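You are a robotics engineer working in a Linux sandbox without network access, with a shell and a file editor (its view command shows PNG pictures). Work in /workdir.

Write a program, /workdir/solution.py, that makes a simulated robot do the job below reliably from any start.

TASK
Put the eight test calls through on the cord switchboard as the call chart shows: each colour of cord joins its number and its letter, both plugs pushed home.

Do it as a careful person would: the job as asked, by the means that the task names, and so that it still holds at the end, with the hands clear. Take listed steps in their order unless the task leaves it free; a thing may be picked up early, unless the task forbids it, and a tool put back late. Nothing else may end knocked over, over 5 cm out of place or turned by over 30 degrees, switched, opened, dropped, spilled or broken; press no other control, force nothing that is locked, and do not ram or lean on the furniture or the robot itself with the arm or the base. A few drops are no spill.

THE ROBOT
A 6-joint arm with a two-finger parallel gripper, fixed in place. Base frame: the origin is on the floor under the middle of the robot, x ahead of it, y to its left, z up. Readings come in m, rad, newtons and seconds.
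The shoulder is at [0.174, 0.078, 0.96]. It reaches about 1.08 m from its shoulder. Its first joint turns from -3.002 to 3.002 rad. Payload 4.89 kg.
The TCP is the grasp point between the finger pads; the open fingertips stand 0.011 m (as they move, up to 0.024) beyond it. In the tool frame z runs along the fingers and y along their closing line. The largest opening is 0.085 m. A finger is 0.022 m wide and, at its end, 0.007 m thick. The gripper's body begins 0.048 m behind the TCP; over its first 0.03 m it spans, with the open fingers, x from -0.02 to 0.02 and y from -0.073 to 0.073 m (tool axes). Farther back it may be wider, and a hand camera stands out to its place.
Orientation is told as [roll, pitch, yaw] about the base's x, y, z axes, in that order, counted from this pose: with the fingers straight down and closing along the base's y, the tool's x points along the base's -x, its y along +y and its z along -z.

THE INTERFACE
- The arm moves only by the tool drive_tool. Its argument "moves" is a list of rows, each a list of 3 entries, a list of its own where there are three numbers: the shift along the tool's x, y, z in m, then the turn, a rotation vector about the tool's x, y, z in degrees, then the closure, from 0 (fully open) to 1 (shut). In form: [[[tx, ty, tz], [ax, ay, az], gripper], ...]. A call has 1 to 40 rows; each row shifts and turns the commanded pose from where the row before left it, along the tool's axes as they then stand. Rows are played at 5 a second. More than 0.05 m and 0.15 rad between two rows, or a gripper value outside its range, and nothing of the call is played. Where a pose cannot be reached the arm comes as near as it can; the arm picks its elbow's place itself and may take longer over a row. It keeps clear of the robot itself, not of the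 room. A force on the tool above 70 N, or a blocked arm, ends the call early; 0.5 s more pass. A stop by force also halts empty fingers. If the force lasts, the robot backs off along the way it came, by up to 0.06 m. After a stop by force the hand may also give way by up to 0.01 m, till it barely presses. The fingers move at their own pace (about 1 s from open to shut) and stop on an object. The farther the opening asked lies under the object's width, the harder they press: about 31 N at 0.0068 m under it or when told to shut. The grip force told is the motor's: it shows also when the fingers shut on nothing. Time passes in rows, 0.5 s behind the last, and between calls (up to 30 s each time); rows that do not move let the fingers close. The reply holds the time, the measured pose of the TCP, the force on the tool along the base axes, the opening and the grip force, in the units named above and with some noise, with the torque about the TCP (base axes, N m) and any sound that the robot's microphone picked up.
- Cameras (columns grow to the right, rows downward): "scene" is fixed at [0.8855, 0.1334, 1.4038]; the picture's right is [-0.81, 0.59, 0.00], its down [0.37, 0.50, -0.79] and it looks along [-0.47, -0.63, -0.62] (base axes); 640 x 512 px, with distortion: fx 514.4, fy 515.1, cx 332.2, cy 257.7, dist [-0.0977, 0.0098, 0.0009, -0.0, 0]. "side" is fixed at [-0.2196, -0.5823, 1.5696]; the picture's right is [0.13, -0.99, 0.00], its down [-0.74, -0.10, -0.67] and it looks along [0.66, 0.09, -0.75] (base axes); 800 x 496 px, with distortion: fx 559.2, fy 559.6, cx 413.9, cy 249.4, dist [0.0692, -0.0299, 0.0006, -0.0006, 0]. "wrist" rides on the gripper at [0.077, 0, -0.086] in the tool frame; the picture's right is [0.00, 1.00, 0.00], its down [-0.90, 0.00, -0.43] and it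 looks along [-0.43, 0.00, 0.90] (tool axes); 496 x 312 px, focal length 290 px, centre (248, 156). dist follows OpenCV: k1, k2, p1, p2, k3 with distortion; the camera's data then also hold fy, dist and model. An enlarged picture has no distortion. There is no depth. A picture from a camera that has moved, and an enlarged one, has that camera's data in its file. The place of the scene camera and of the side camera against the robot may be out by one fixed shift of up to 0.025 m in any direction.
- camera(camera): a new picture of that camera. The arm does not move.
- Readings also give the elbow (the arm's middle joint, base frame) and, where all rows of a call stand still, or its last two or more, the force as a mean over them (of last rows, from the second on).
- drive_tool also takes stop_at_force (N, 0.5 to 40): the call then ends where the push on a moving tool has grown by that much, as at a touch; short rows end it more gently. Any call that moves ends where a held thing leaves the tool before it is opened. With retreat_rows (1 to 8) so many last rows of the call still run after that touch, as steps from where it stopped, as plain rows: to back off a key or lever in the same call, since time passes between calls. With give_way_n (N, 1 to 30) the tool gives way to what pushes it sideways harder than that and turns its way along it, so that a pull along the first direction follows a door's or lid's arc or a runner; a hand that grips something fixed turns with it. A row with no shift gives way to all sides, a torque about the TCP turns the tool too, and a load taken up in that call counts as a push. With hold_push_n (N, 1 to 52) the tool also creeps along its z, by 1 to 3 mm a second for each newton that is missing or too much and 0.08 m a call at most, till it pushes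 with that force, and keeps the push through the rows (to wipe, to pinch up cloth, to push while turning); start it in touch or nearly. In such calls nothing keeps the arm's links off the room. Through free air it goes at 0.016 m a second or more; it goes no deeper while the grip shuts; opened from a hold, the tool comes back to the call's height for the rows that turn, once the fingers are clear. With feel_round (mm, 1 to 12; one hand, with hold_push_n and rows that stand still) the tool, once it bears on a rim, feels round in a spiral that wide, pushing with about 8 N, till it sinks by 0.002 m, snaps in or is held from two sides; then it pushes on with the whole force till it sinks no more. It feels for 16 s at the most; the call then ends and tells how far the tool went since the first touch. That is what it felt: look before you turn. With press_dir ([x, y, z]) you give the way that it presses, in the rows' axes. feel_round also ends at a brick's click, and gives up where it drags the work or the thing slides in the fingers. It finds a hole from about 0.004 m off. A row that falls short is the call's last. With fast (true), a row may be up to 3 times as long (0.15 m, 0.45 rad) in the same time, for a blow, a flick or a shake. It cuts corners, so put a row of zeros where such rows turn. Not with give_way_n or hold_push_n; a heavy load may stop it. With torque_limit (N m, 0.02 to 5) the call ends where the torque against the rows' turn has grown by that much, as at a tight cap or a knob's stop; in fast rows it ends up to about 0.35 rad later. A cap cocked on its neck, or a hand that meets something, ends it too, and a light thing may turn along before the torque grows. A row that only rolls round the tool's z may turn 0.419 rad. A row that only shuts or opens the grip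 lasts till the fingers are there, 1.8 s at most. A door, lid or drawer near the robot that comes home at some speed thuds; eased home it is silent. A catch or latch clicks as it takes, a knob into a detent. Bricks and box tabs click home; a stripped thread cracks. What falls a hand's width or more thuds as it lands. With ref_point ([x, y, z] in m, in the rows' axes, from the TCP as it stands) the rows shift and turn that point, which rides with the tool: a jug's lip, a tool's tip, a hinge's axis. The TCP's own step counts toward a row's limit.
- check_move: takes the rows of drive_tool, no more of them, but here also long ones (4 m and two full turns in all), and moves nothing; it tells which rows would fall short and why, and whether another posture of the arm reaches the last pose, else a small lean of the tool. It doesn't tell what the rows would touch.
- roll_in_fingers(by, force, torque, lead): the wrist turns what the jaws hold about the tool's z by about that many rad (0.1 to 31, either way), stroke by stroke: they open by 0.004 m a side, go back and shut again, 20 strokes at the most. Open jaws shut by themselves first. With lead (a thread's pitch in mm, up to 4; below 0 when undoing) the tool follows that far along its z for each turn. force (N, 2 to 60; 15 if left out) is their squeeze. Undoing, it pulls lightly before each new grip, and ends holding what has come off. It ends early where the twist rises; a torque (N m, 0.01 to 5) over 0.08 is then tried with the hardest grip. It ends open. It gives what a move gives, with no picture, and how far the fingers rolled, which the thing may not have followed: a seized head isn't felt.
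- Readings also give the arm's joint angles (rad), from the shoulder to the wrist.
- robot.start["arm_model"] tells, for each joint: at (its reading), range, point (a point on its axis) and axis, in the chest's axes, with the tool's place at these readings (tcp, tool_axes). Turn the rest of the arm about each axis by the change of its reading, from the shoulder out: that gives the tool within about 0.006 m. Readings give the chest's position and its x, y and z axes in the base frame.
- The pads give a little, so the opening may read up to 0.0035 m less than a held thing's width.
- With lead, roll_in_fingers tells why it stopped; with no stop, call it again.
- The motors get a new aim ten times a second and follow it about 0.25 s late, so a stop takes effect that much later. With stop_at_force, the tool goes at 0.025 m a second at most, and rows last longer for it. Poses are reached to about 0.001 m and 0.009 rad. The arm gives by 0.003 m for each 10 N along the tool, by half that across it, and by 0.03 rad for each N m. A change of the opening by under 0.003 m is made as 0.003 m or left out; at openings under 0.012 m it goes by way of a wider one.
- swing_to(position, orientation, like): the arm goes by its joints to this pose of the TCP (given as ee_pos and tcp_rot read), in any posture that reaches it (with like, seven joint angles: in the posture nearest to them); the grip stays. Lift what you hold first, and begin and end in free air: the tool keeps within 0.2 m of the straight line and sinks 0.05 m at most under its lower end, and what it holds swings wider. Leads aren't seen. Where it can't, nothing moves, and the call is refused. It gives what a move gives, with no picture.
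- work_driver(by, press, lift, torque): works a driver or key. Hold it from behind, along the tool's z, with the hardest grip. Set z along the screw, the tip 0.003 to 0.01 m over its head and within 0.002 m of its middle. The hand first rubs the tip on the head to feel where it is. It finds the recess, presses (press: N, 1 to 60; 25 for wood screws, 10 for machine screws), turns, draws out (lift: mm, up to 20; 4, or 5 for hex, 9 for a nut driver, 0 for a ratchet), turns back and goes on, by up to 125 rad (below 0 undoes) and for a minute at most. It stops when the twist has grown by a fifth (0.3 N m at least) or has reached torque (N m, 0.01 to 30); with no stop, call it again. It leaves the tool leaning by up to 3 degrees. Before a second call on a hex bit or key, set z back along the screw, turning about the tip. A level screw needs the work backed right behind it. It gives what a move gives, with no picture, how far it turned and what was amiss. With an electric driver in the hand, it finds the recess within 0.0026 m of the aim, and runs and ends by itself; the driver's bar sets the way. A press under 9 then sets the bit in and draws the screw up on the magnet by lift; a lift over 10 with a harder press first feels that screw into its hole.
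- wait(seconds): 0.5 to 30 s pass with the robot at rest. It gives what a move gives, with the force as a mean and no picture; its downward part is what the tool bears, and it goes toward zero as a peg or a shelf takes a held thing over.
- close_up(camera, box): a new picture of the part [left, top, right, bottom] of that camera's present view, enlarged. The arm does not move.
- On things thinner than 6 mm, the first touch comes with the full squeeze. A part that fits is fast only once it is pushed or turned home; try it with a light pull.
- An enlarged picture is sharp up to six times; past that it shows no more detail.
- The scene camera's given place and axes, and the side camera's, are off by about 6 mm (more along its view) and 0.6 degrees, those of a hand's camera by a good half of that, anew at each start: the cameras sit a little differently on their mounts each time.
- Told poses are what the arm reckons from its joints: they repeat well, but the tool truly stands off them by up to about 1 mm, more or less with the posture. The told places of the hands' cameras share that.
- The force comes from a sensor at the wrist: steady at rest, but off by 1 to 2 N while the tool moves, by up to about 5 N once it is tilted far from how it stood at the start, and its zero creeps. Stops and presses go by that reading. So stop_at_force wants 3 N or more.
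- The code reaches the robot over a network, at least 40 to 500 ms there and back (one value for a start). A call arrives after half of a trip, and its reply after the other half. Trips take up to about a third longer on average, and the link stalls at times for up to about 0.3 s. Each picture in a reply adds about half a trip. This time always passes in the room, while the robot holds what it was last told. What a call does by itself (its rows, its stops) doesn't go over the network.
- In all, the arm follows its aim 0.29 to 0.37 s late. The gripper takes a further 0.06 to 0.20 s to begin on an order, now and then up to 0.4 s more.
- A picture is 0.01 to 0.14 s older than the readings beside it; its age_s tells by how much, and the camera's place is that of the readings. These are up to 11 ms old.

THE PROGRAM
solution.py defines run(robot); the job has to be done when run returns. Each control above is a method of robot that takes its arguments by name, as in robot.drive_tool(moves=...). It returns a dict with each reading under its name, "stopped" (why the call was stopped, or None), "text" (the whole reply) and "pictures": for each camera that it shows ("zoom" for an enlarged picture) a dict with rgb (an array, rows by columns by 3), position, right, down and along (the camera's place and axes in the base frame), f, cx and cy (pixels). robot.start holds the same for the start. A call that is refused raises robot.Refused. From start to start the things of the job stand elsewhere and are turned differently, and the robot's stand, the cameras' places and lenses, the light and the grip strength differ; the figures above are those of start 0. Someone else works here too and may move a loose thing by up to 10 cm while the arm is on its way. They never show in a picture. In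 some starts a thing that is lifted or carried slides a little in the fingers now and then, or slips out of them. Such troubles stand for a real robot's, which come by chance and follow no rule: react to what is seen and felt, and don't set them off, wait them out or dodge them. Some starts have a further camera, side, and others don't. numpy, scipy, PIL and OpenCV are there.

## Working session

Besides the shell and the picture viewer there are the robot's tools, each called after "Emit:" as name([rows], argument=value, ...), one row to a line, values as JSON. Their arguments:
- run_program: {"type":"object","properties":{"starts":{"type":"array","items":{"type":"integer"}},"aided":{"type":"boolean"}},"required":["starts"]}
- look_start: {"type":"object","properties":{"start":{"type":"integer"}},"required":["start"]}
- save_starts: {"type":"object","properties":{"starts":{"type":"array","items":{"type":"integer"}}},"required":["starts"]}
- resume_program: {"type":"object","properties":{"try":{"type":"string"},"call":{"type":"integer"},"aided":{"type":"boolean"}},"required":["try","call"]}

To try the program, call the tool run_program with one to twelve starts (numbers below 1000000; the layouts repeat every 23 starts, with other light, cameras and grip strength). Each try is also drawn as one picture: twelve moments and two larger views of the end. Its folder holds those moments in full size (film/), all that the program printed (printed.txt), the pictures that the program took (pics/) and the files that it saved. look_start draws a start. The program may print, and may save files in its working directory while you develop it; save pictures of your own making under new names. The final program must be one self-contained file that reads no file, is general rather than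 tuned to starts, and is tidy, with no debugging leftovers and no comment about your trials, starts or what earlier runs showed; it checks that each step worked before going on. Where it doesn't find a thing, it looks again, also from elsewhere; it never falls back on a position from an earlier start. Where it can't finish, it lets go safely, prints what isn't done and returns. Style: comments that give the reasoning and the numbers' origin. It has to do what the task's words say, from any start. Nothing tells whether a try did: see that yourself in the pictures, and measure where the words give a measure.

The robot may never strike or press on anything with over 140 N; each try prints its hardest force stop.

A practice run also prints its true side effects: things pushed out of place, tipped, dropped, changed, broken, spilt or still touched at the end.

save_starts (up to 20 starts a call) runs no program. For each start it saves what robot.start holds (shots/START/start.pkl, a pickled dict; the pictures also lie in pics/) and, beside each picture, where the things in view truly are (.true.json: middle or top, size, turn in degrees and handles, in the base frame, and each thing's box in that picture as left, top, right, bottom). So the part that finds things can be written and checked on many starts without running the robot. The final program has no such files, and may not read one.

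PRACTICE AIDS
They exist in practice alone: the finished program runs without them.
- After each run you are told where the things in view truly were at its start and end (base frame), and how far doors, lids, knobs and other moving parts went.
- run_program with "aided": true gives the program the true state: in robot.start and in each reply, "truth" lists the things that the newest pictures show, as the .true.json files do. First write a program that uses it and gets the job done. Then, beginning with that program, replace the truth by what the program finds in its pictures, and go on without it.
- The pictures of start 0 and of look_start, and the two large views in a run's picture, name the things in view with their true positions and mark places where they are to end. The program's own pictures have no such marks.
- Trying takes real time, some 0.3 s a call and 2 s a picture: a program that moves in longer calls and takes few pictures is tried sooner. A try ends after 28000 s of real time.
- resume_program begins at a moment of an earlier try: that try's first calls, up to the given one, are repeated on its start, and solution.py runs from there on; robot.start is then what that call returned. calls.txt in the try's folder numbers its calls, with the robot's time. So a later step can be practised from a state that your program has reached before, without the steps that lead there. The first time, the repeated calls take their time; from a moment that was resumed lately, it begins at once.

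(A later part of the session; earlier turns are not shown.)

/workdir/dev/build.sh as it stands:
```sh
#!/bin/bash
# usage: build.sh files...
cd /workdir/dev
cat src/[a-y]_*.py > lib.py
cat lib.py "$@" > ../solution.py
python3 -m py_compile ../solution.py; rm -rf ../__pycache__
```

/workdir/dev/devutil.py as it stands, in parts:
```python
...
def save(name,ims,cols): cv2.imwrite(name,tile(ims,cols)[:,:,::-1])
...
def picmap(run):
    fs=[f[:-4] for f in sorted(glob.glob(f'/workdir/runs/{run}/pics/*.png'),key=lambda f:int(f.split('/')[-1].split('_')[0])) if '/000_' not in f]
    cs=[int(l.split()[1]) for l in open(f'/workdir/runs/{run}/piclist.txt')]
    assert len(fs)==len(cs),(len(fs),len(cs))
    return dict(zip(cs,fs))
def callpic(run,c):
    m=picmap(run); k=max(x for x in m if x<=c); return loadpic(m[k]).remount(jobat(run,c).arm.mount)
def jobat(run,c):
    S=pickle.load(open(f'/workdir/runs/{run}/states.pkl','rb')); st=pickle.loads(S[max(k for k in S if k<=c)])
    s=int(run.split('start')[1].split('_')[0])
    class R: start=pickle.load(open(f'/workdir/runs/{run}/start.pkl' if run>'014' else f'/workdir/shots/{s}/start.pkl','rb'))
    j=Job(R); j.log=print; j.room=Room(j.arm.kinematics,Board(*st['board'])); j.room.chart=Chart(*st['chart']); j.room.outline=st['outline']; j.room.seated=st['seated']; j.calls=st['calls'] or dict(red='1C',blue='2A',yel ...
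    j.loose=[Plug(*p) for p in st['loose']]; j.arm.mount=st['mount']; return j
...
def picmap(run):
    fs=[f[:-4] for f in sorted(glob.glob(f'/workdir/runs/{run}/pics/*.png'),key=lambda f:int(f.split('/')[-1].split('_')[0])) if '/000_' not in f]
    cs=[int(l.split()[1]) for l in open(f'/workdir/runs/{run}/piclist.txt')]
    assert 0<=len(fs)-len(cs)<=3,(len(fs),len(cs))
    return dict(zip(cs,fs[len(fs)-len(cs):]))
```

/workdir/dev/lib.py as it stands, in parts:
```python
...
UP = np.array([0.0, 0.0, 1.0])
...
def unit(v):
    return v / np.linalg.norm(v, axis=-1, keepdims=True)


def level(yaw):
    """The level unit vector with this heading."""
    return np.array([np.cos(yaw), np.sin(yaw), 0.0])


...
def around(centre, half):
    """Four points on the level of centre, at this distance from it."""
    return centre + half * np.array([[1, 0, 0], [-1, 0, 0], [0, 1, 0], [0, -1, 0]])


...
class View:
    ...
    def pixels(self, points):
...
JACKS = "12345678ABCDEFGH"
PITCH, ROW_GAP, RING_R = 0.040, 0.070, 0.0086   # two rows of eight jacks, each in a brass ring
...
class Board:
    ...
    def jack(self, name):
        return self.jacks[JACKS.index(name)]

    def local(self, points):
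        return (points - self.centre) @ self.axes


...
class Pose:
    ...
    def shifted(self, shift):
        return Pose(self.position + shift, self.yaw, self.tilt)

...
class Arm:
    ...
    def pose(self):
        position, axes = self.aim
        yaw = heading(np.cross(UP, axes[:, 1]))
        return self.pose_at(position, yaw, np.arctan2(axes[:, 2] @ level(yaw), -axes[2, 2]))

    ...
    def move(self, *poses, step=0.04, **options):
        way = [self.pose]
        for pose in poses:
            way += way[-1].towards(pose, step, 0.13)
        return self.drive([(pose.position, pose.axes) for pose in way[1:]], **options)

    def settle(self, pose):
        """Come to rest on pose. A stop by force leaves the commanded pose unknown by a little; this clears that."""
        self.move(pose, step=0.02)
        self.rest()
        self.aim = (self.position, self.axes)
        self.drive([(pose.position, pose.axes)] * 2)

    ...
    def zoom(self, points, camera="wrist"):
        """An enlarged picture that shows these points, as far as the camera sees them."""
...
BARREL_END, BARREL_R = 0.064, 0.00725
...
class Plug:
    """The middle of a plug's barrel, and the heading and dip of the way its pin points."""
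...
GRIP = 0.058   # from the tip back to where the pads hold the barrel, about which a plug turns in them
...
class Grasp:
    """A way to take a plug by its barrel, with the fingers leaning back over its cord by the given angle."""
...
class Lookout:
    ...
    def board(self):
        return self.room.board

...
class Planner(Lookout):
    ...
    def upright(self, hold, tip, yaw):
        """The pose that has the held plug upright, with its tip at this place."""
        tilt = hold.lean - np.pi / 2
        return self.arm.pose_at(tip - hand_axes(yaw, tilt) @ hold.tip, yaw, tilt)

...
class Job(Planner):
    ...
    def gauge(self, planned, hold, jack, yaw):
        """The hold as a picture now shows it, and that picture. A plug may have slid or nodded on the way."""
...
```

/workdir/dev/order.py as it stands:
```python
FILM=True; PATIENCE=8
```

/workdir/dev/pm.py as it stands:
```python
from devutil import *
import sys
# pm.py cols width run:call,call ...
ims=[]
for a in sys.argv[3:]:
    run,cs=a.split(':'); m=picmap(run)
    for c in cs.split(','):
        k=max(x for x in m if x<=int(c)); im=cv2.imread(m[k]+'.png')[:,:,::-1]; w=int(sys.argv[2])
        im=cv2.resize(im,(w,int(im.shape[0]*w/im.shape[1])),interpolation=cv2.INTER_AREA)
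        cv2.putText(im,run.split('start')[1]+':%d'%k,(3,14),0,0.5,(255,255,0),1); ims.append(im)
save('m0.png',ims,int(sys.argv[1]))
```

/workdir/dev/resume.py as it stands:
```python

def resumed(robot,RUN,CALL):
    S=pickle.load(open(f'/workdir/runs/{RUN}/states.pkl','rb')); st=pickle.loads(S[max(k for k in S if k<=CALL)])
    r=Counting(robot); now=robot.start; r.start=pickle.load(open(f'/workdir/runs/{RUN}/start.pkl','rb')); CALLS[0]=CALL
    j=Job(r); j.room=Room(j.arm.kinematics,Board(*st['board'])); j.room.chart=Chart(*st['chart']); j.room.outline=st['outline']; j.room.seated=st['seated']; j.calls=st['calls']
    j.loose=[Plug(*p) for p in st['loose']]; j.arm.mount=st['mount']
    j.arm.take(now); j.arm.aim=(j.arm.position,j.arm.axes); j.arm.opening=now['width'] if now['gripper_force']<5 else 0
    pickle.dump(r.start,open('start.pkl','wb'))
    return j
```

View /workdir/dev/m0.png

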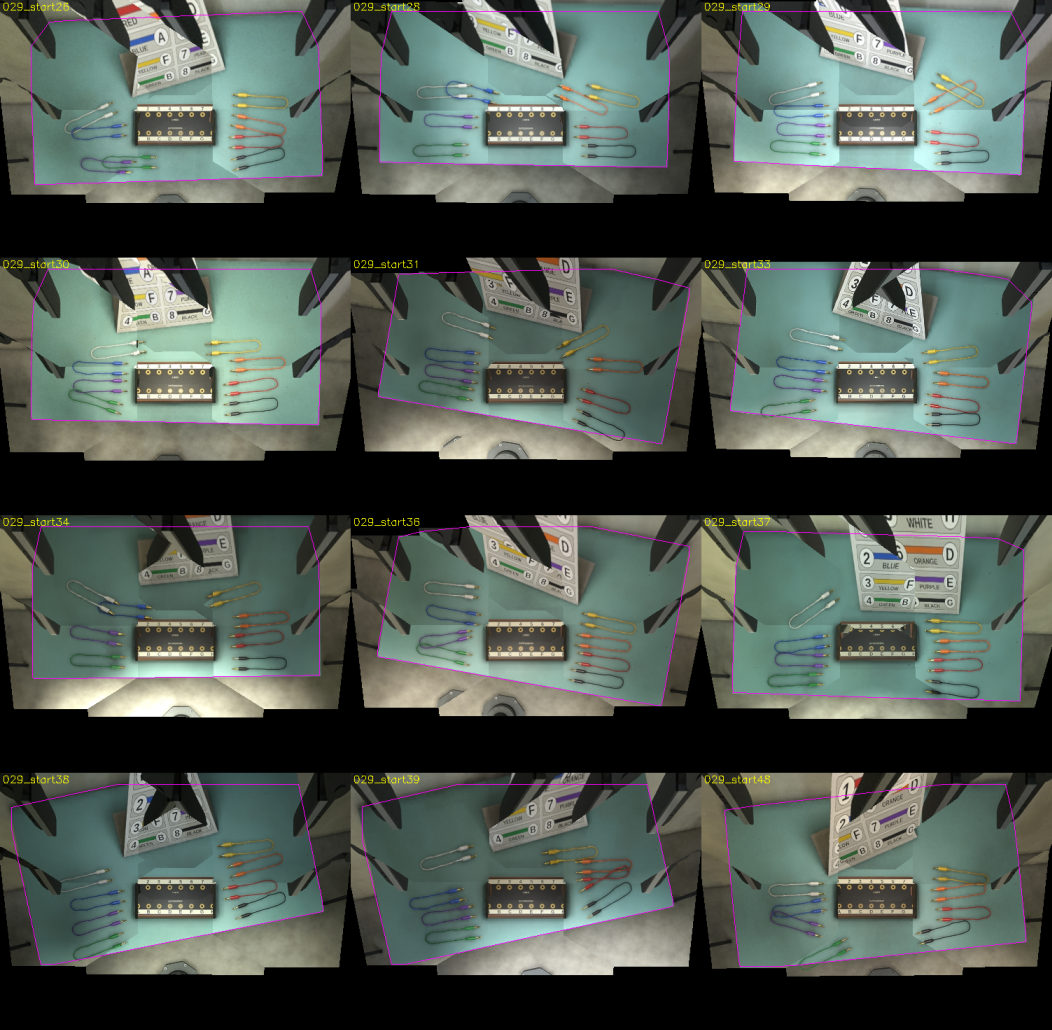

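```bash
cd /workdir/dev; cat > t44.py <<'E'
from devutil import *
import sys
run=sys.argv[1]; jack=sys.argv[2]; ims=[]
for c in sys.argv[3:]:
    c=int(c); j=jobat(run,c); v=callpic(run,c); im=v.rgb.copy()
    k=2; im=cv2.resize(im,None,fx=k,fy=k,interpolation=cv2.INTER_CUBIC)
    for n in JACKS:
        ring=j.board.jack(n)+RING_R*np.array([level(a) for a in np.linspace(0,6.28,24)])
        for p in v.pixels(ring): cv2.circle(im,tuple(np.int32((p+.5)*k)),1,(255,0,255) if n==jack else (0,255,255),-1)
    cv2.putText(im,str(c),(3,14),0,0.5,(255,255,0),1); ims.append(im)
    print(c,j.board.pose,unit(v.position-j.board.jack(jack)))
save('m0.png',ims,2)
E
python3 t44.py 029_start34 H 304 310 316 346; sed -n 300,316p ../runs/029_start34/calls.txt | cut -c1-260; grep -h "lean 1[0-9]\|lean 2[0-4]" -B3 ../runs/029_*/log.txt | cut -c1-120 | head -80
```

```text
304 [ 0.5286 -0.4503  0.8     0.7751] [-0.8123  0.0063  0.5832]
310 [ 0.5286 -0.4503  0.8     0.7751] [-0.9866  0.0155  0.1621]
316 [ 0.5286 -0.4503  0.8     0.7751] [-0.987   0.0048  0.1607]
346 [ 0.5286 -0.4503  0.8     0.7751] [-0.9891  0.0017  0.1472]
300 655.0 s drive_tool
301 659.7 s drive_tool
302 662.0 s wait
303 667.2 s drive_tool
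304 667.5 s close_up
305 670.0 s drive_tool
306 679.8 s drive_tool
307 680.8 s drive_tool
308 682.1 s wait
309 683.4 s drive_tool
310 683.6 s close_up
311 687.3 s drive_tool
312 688.7 s drive_tool
313 689.7 s drive_tool
314 691.0 s wait
315 692.3 s drive_tool
316 692.6 s close_up
[61 t108]   gauge [0.71, 0.71, 0.71] [1.23, -1.25, -0.5] nod 0.6
[65 t112]   gauge [0.67, 0.67, 0.67] [0.49, -0.6, -0.14] nod 0.1
[66 t116] enter 10.7 ring None
[67 t118] push 35.0 30 snap lean 14
```

View /workdir/dev/m0.png

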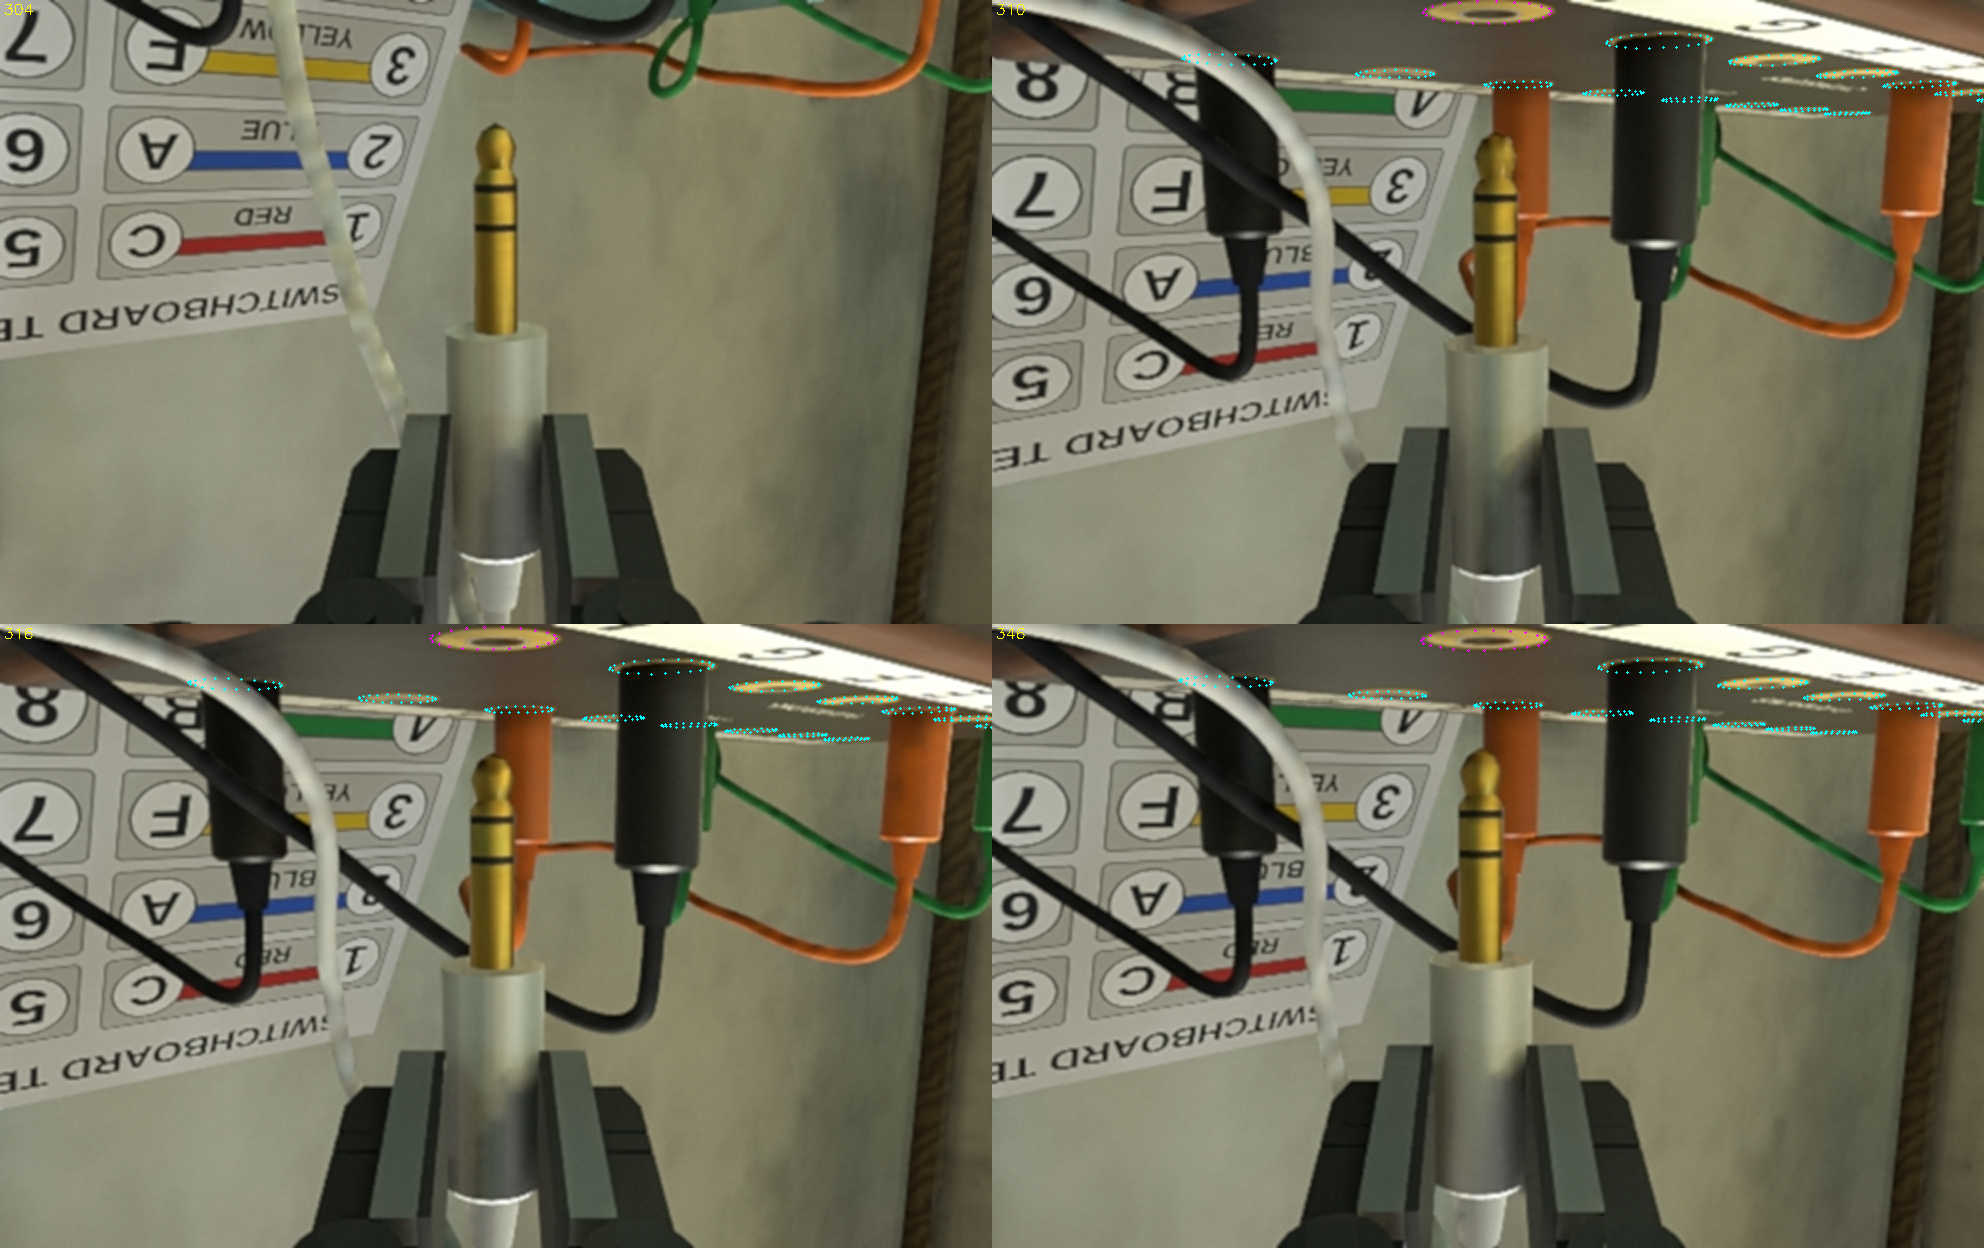

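```bash
cd /workdir/dev; for r in ../runs/029_*; do grep -h "MISS\|^\[.*push " $r/log.txt; done | awk '/MISS/{m++} /push/{print $NF, m+0; m=0}' | sort -n | awk '{n[$1]++; if($2>0) f[$1]++; t[$1]+=$2} END{for(k in n) print k,n[k],f[k]+0,t[k]}' | sort -n
cat > exp13.py <<'E'
def run(robot):
    self=resumed(robot,'029_start34',309); arm=self.arm; jack='H'; hole=self.board.jack(jack)
    print(list(self.arm.robot.start['pictures']))
    planned=Grasp(Plug([0,0,BARREL_R,0,0]),np.radians(14),0).hold; yaw=arm.pose.yaw
    arm.opening=0
    hold,view=self.gauge(planned,planned,jack,yaw)
    print([ (t['name'],{k:v for k,v in t.items() if k not in('name','box')}) for t in TRUTH[0] if 'white' in t['name'] or 'board' in t['name'].lower()])
    print('board',self.board.pose,'hole',hole,'hold',hold.grip*1000,hold.axis,'planned',planned.grip*1000,planned.axis)
    def side():
        for cam in self.arm.robot.start['pictures']:
            if cam!='wrist': arm.zoom(around(hole+0.03*UP,0.05),cam)
    side()
    for force in (7,12,20):
        mouth=self.upright(hold,hole,yaw); lined = mouth.shifted(GRIP * (mouth.axes @ hold.axis) * [1, 1, 0])
        arm.settle(mouth.shifted(0.012*UP)); f0=arm.force
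        arm.move(mouth.shifted(0.006 * UP), mouth.shifted(-0.004 * UP), lined.shifted(-0.012 * UP), step=0.0025, stop_at_force=force)
        print(force,(arm.position-mouth.position)*1000,arm.force-f0,arm.reading['moment'],arm.reading['text'][:200]); side()
        if mouth.position[2]-arm.position[2]>0.006: break
        arm.move(arm.pose.shifted(0.01*UP))
E
./build.sh order.py dbg.py resume.py exp13.py
```

```text
14 1 0 0
28 2 0 0
35 51 1 1
45 43 1 3
50 91 3 10
60 2 0 0
```

Emit:
resume_program(try="029_start34", call=309, aided=true)

```text
start 34: the program ran to its end; ended at 702 s after 16 calls; force stops 0; side effects: sb white a is still touched; picture: runs/030_start34/film.png
truly, at the start (base frame, m): red patch cord middle [0.27, -0.739, 0.743]; red patch plug middle [0.33, -0.631, 0.747], turned -40.0 degrees; red patch plug middle [0.364, -0.659, 0.747], turned 141.0 degrees; blue patch cord middle [0.813, -0.377, 0.743]; blue patch plug middle [0.703, -0.434, 0.747], turned 128.0 degrees; blue patch plug middle [0.73, -0.469, 0.747], turned 128.0 degrees; yellow patch cord middle [0.48, -0.811, 0.743]; yellow patch plug middle [0.519, -0.693, 0.747], turned 152.0 degrees; yellow patch plug middle [0.558, -0.714, 0.747], turned -28.0 degrees; green patch cord middle [0.742, -0.14, 0.743]; green patch plug middle [0.637, -0.205, 0.747], turned -49.0 degrees; green patch plug middle [0.666, -0.238, 0.747], turned 132.0 degrees; white patch cord middle [0.961, -0.334, 0.743]; white patch plug middle [0.838, -0.345, 0.747], turned -76.0 degrees; white patch plug middle [0.85, -0.39, 0.747], turned -72.0 degrees; orange patch cord middle [0.315, -0.812, 0.743]
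truly, at the end (base frame, m): red patch cord middle [0.27, -0.739, 0.743]; red patch plug middle [0.33, -0.631, 0.747], turned 141.0 degrees; red patch plug middle [0.364, -0.659, 0.747], turned 141.0 degrees; blue patch cord middle [0.814, -0.379, 0.743]; blue patch plug middle [0.702, -0.435, 0.747], turned -53.0 degrees; blue patch plug middle [0.73, -0.469, 0.747], turned 128.0 degrees; yellow patch cord middle [0.48, -0.811, 0.743]; yellow patch plug middle [0.519, -0.693, 0.747], turned 152.0 degrees; yellow patch plug middle [0.558, -0.714, 0.747], turned -28.0 degrees; green patch cord middle [0.616, -0.43, 0.832]; green patch plug middle [0.568, -0.461, 0.807], turned 110.0 degrees; green patch plug middle [0.576, -0.355, 0.807], turned 133.0 degrees; white patch cord middle [0.389, -0.58, 0.823]; white patch plug middle [0.404, -0.524, 0.826], turned 179.0 degrees; white patch plug middle [0.264, -0.698, 0.749], turned -44.0 degrees; orange patch cord middle [0.576, -0.485, 0.854]
['scene', 'wrist', 'side']
[('white patch cord', {'centre': [0.389, -0.58, 0.827], 'corners': [[0.286, -0.672, 0.754], [0.457, -0.555, 0.88], [0.407, -0.523, 0.907], [0.286, -0.672, 0.754]], 'top_z': 0.909}), ('white patch plug', {'centre': [0.405, -0.523, 0.853], 'size': [0.015, 0.014, 0.074], 'yaw': 178.0, 'tilt': 0, 'foot_top_z': [0.816, 0.89]}), ('white patch plug', {'centre': [0.264, -0.698, 0.749], 'size': [0.015, 0.014, 0.074], 'yaw': -44.0, 'tilt': 81, 'foot_top_z': [0.734, 0.763]})]
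board [ 0.53 -0.45  0.8   0.78] hole [ 0.4  -0.52  0.8 ] hold [-6.77  0.11 21.95] [ 0.97 -0.01  0.25] planned [-7.13  0.   18.83] [0.97 0.   0.24]
7 [ 0.26  0.15 -1.8 ] [-0.1  0.2  0. ] [0.16, 0.12, 0.49] t: 691.8
ee_pos: [0.3811, -0.5224, 0.8549]
tcp_rot: [-0.005, -1.328, -0.005]
wrist_force: [0.2, -3.7, 0.9]
moment: [0.16, 0.12, 0.49]
width: 0.0144
gripper_force: 33.1
joint angles: [-1.663, 0.639, 0.
12 [  0.26  -0.55 -10.9 ] [-1.1 -0.4  4.3] [0.19, 0.05, 0.5] t: 700.7
ee_pos: [0.3811, -0.5231, 0.8458]
tcp_rot: [0.015, -1.321, -0.028]
wrist_force: [0.4, -3.5, 5.3]
moment: [0.19, 0.05, 0.5]
width: 0.0144
gripper_force: 32.3
joint angles: [-1.663, 0.658, 0.0,
```

```bash
cd /workdir/dev; python3 pm.py 3 600 029_start34:363,365,367,391,393,417,419,$(python3 -c "
from devutil import *
m=picmap('029_start34'); print(','.join(str(c) for c in m if 368<c<386))"); python3 -c "
from devutil import *
for c in (385,411,437,459):
    j=jobat('029_start34',c); print(c,[(j.board.local(p.middle).round(3).tolist(),round(np.degrees(p.yaw-j.board.yaw))) for p in j.loose if p.colour=='white'])"; grep -n "white" ../runs/029_start34/log.txt | tail -12 | cut -c1-200
```

```text
385 [([0.051, -0.05, 0.007], 137), ([0.298, -0.148, -0.053], 156)]
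411 [([0.051, -0.049, 0.007], 137), ([0.078, -0.097, -0.053], -15)]
437 [([0.051, -0.054, 0.007], 135)]
459 [([0.051, -0.049, 0.007], 137), ([0.296, -0.147, -0.053], 155)]
116:[419 t881] located white []
117:[437 t920] survey red0.75 red0.74 blu0.71 blu0.62 yel0.69 yel0.65 whi0.41 pur0.77 pur0.76 covered {'white', 'blue'}
118:[437 t920] SETBACK white no loose white plug in sight
120:[459 t967] survey red0.81 red0.78 blu0.74 blu0.70 yel0.68 yel0.68 whi0.52 whi0.44 pur0.80 pur0.79 covered {'white', 'blue'}
154:[571 t1245] survey red0.80 red0.73 blu0.75 blu0.68 whi0.53 whi0.38 pur0.78 pur0.78 covered {'white', 'blue'}
179:[661 t1470] survey red0.79 red0.78 blu0.72 blu0.68 whi0.53 whi0.31 covered {'white', 'blue'}
230:[846 t1924] located white [([0.259, -0.16], 61, 11)]
238:[867 t1982] located white [([0.265, -0.163], 16, 8)]
249:[904 t2075] located white []
250:[916 t2099] survey whi0.70 covered {'white'}
251:[916 t2099] SETBACK white no loose white plug in sight
254:[924 t2113] located white [([-0.268, -0.18], -158, 3)]
```

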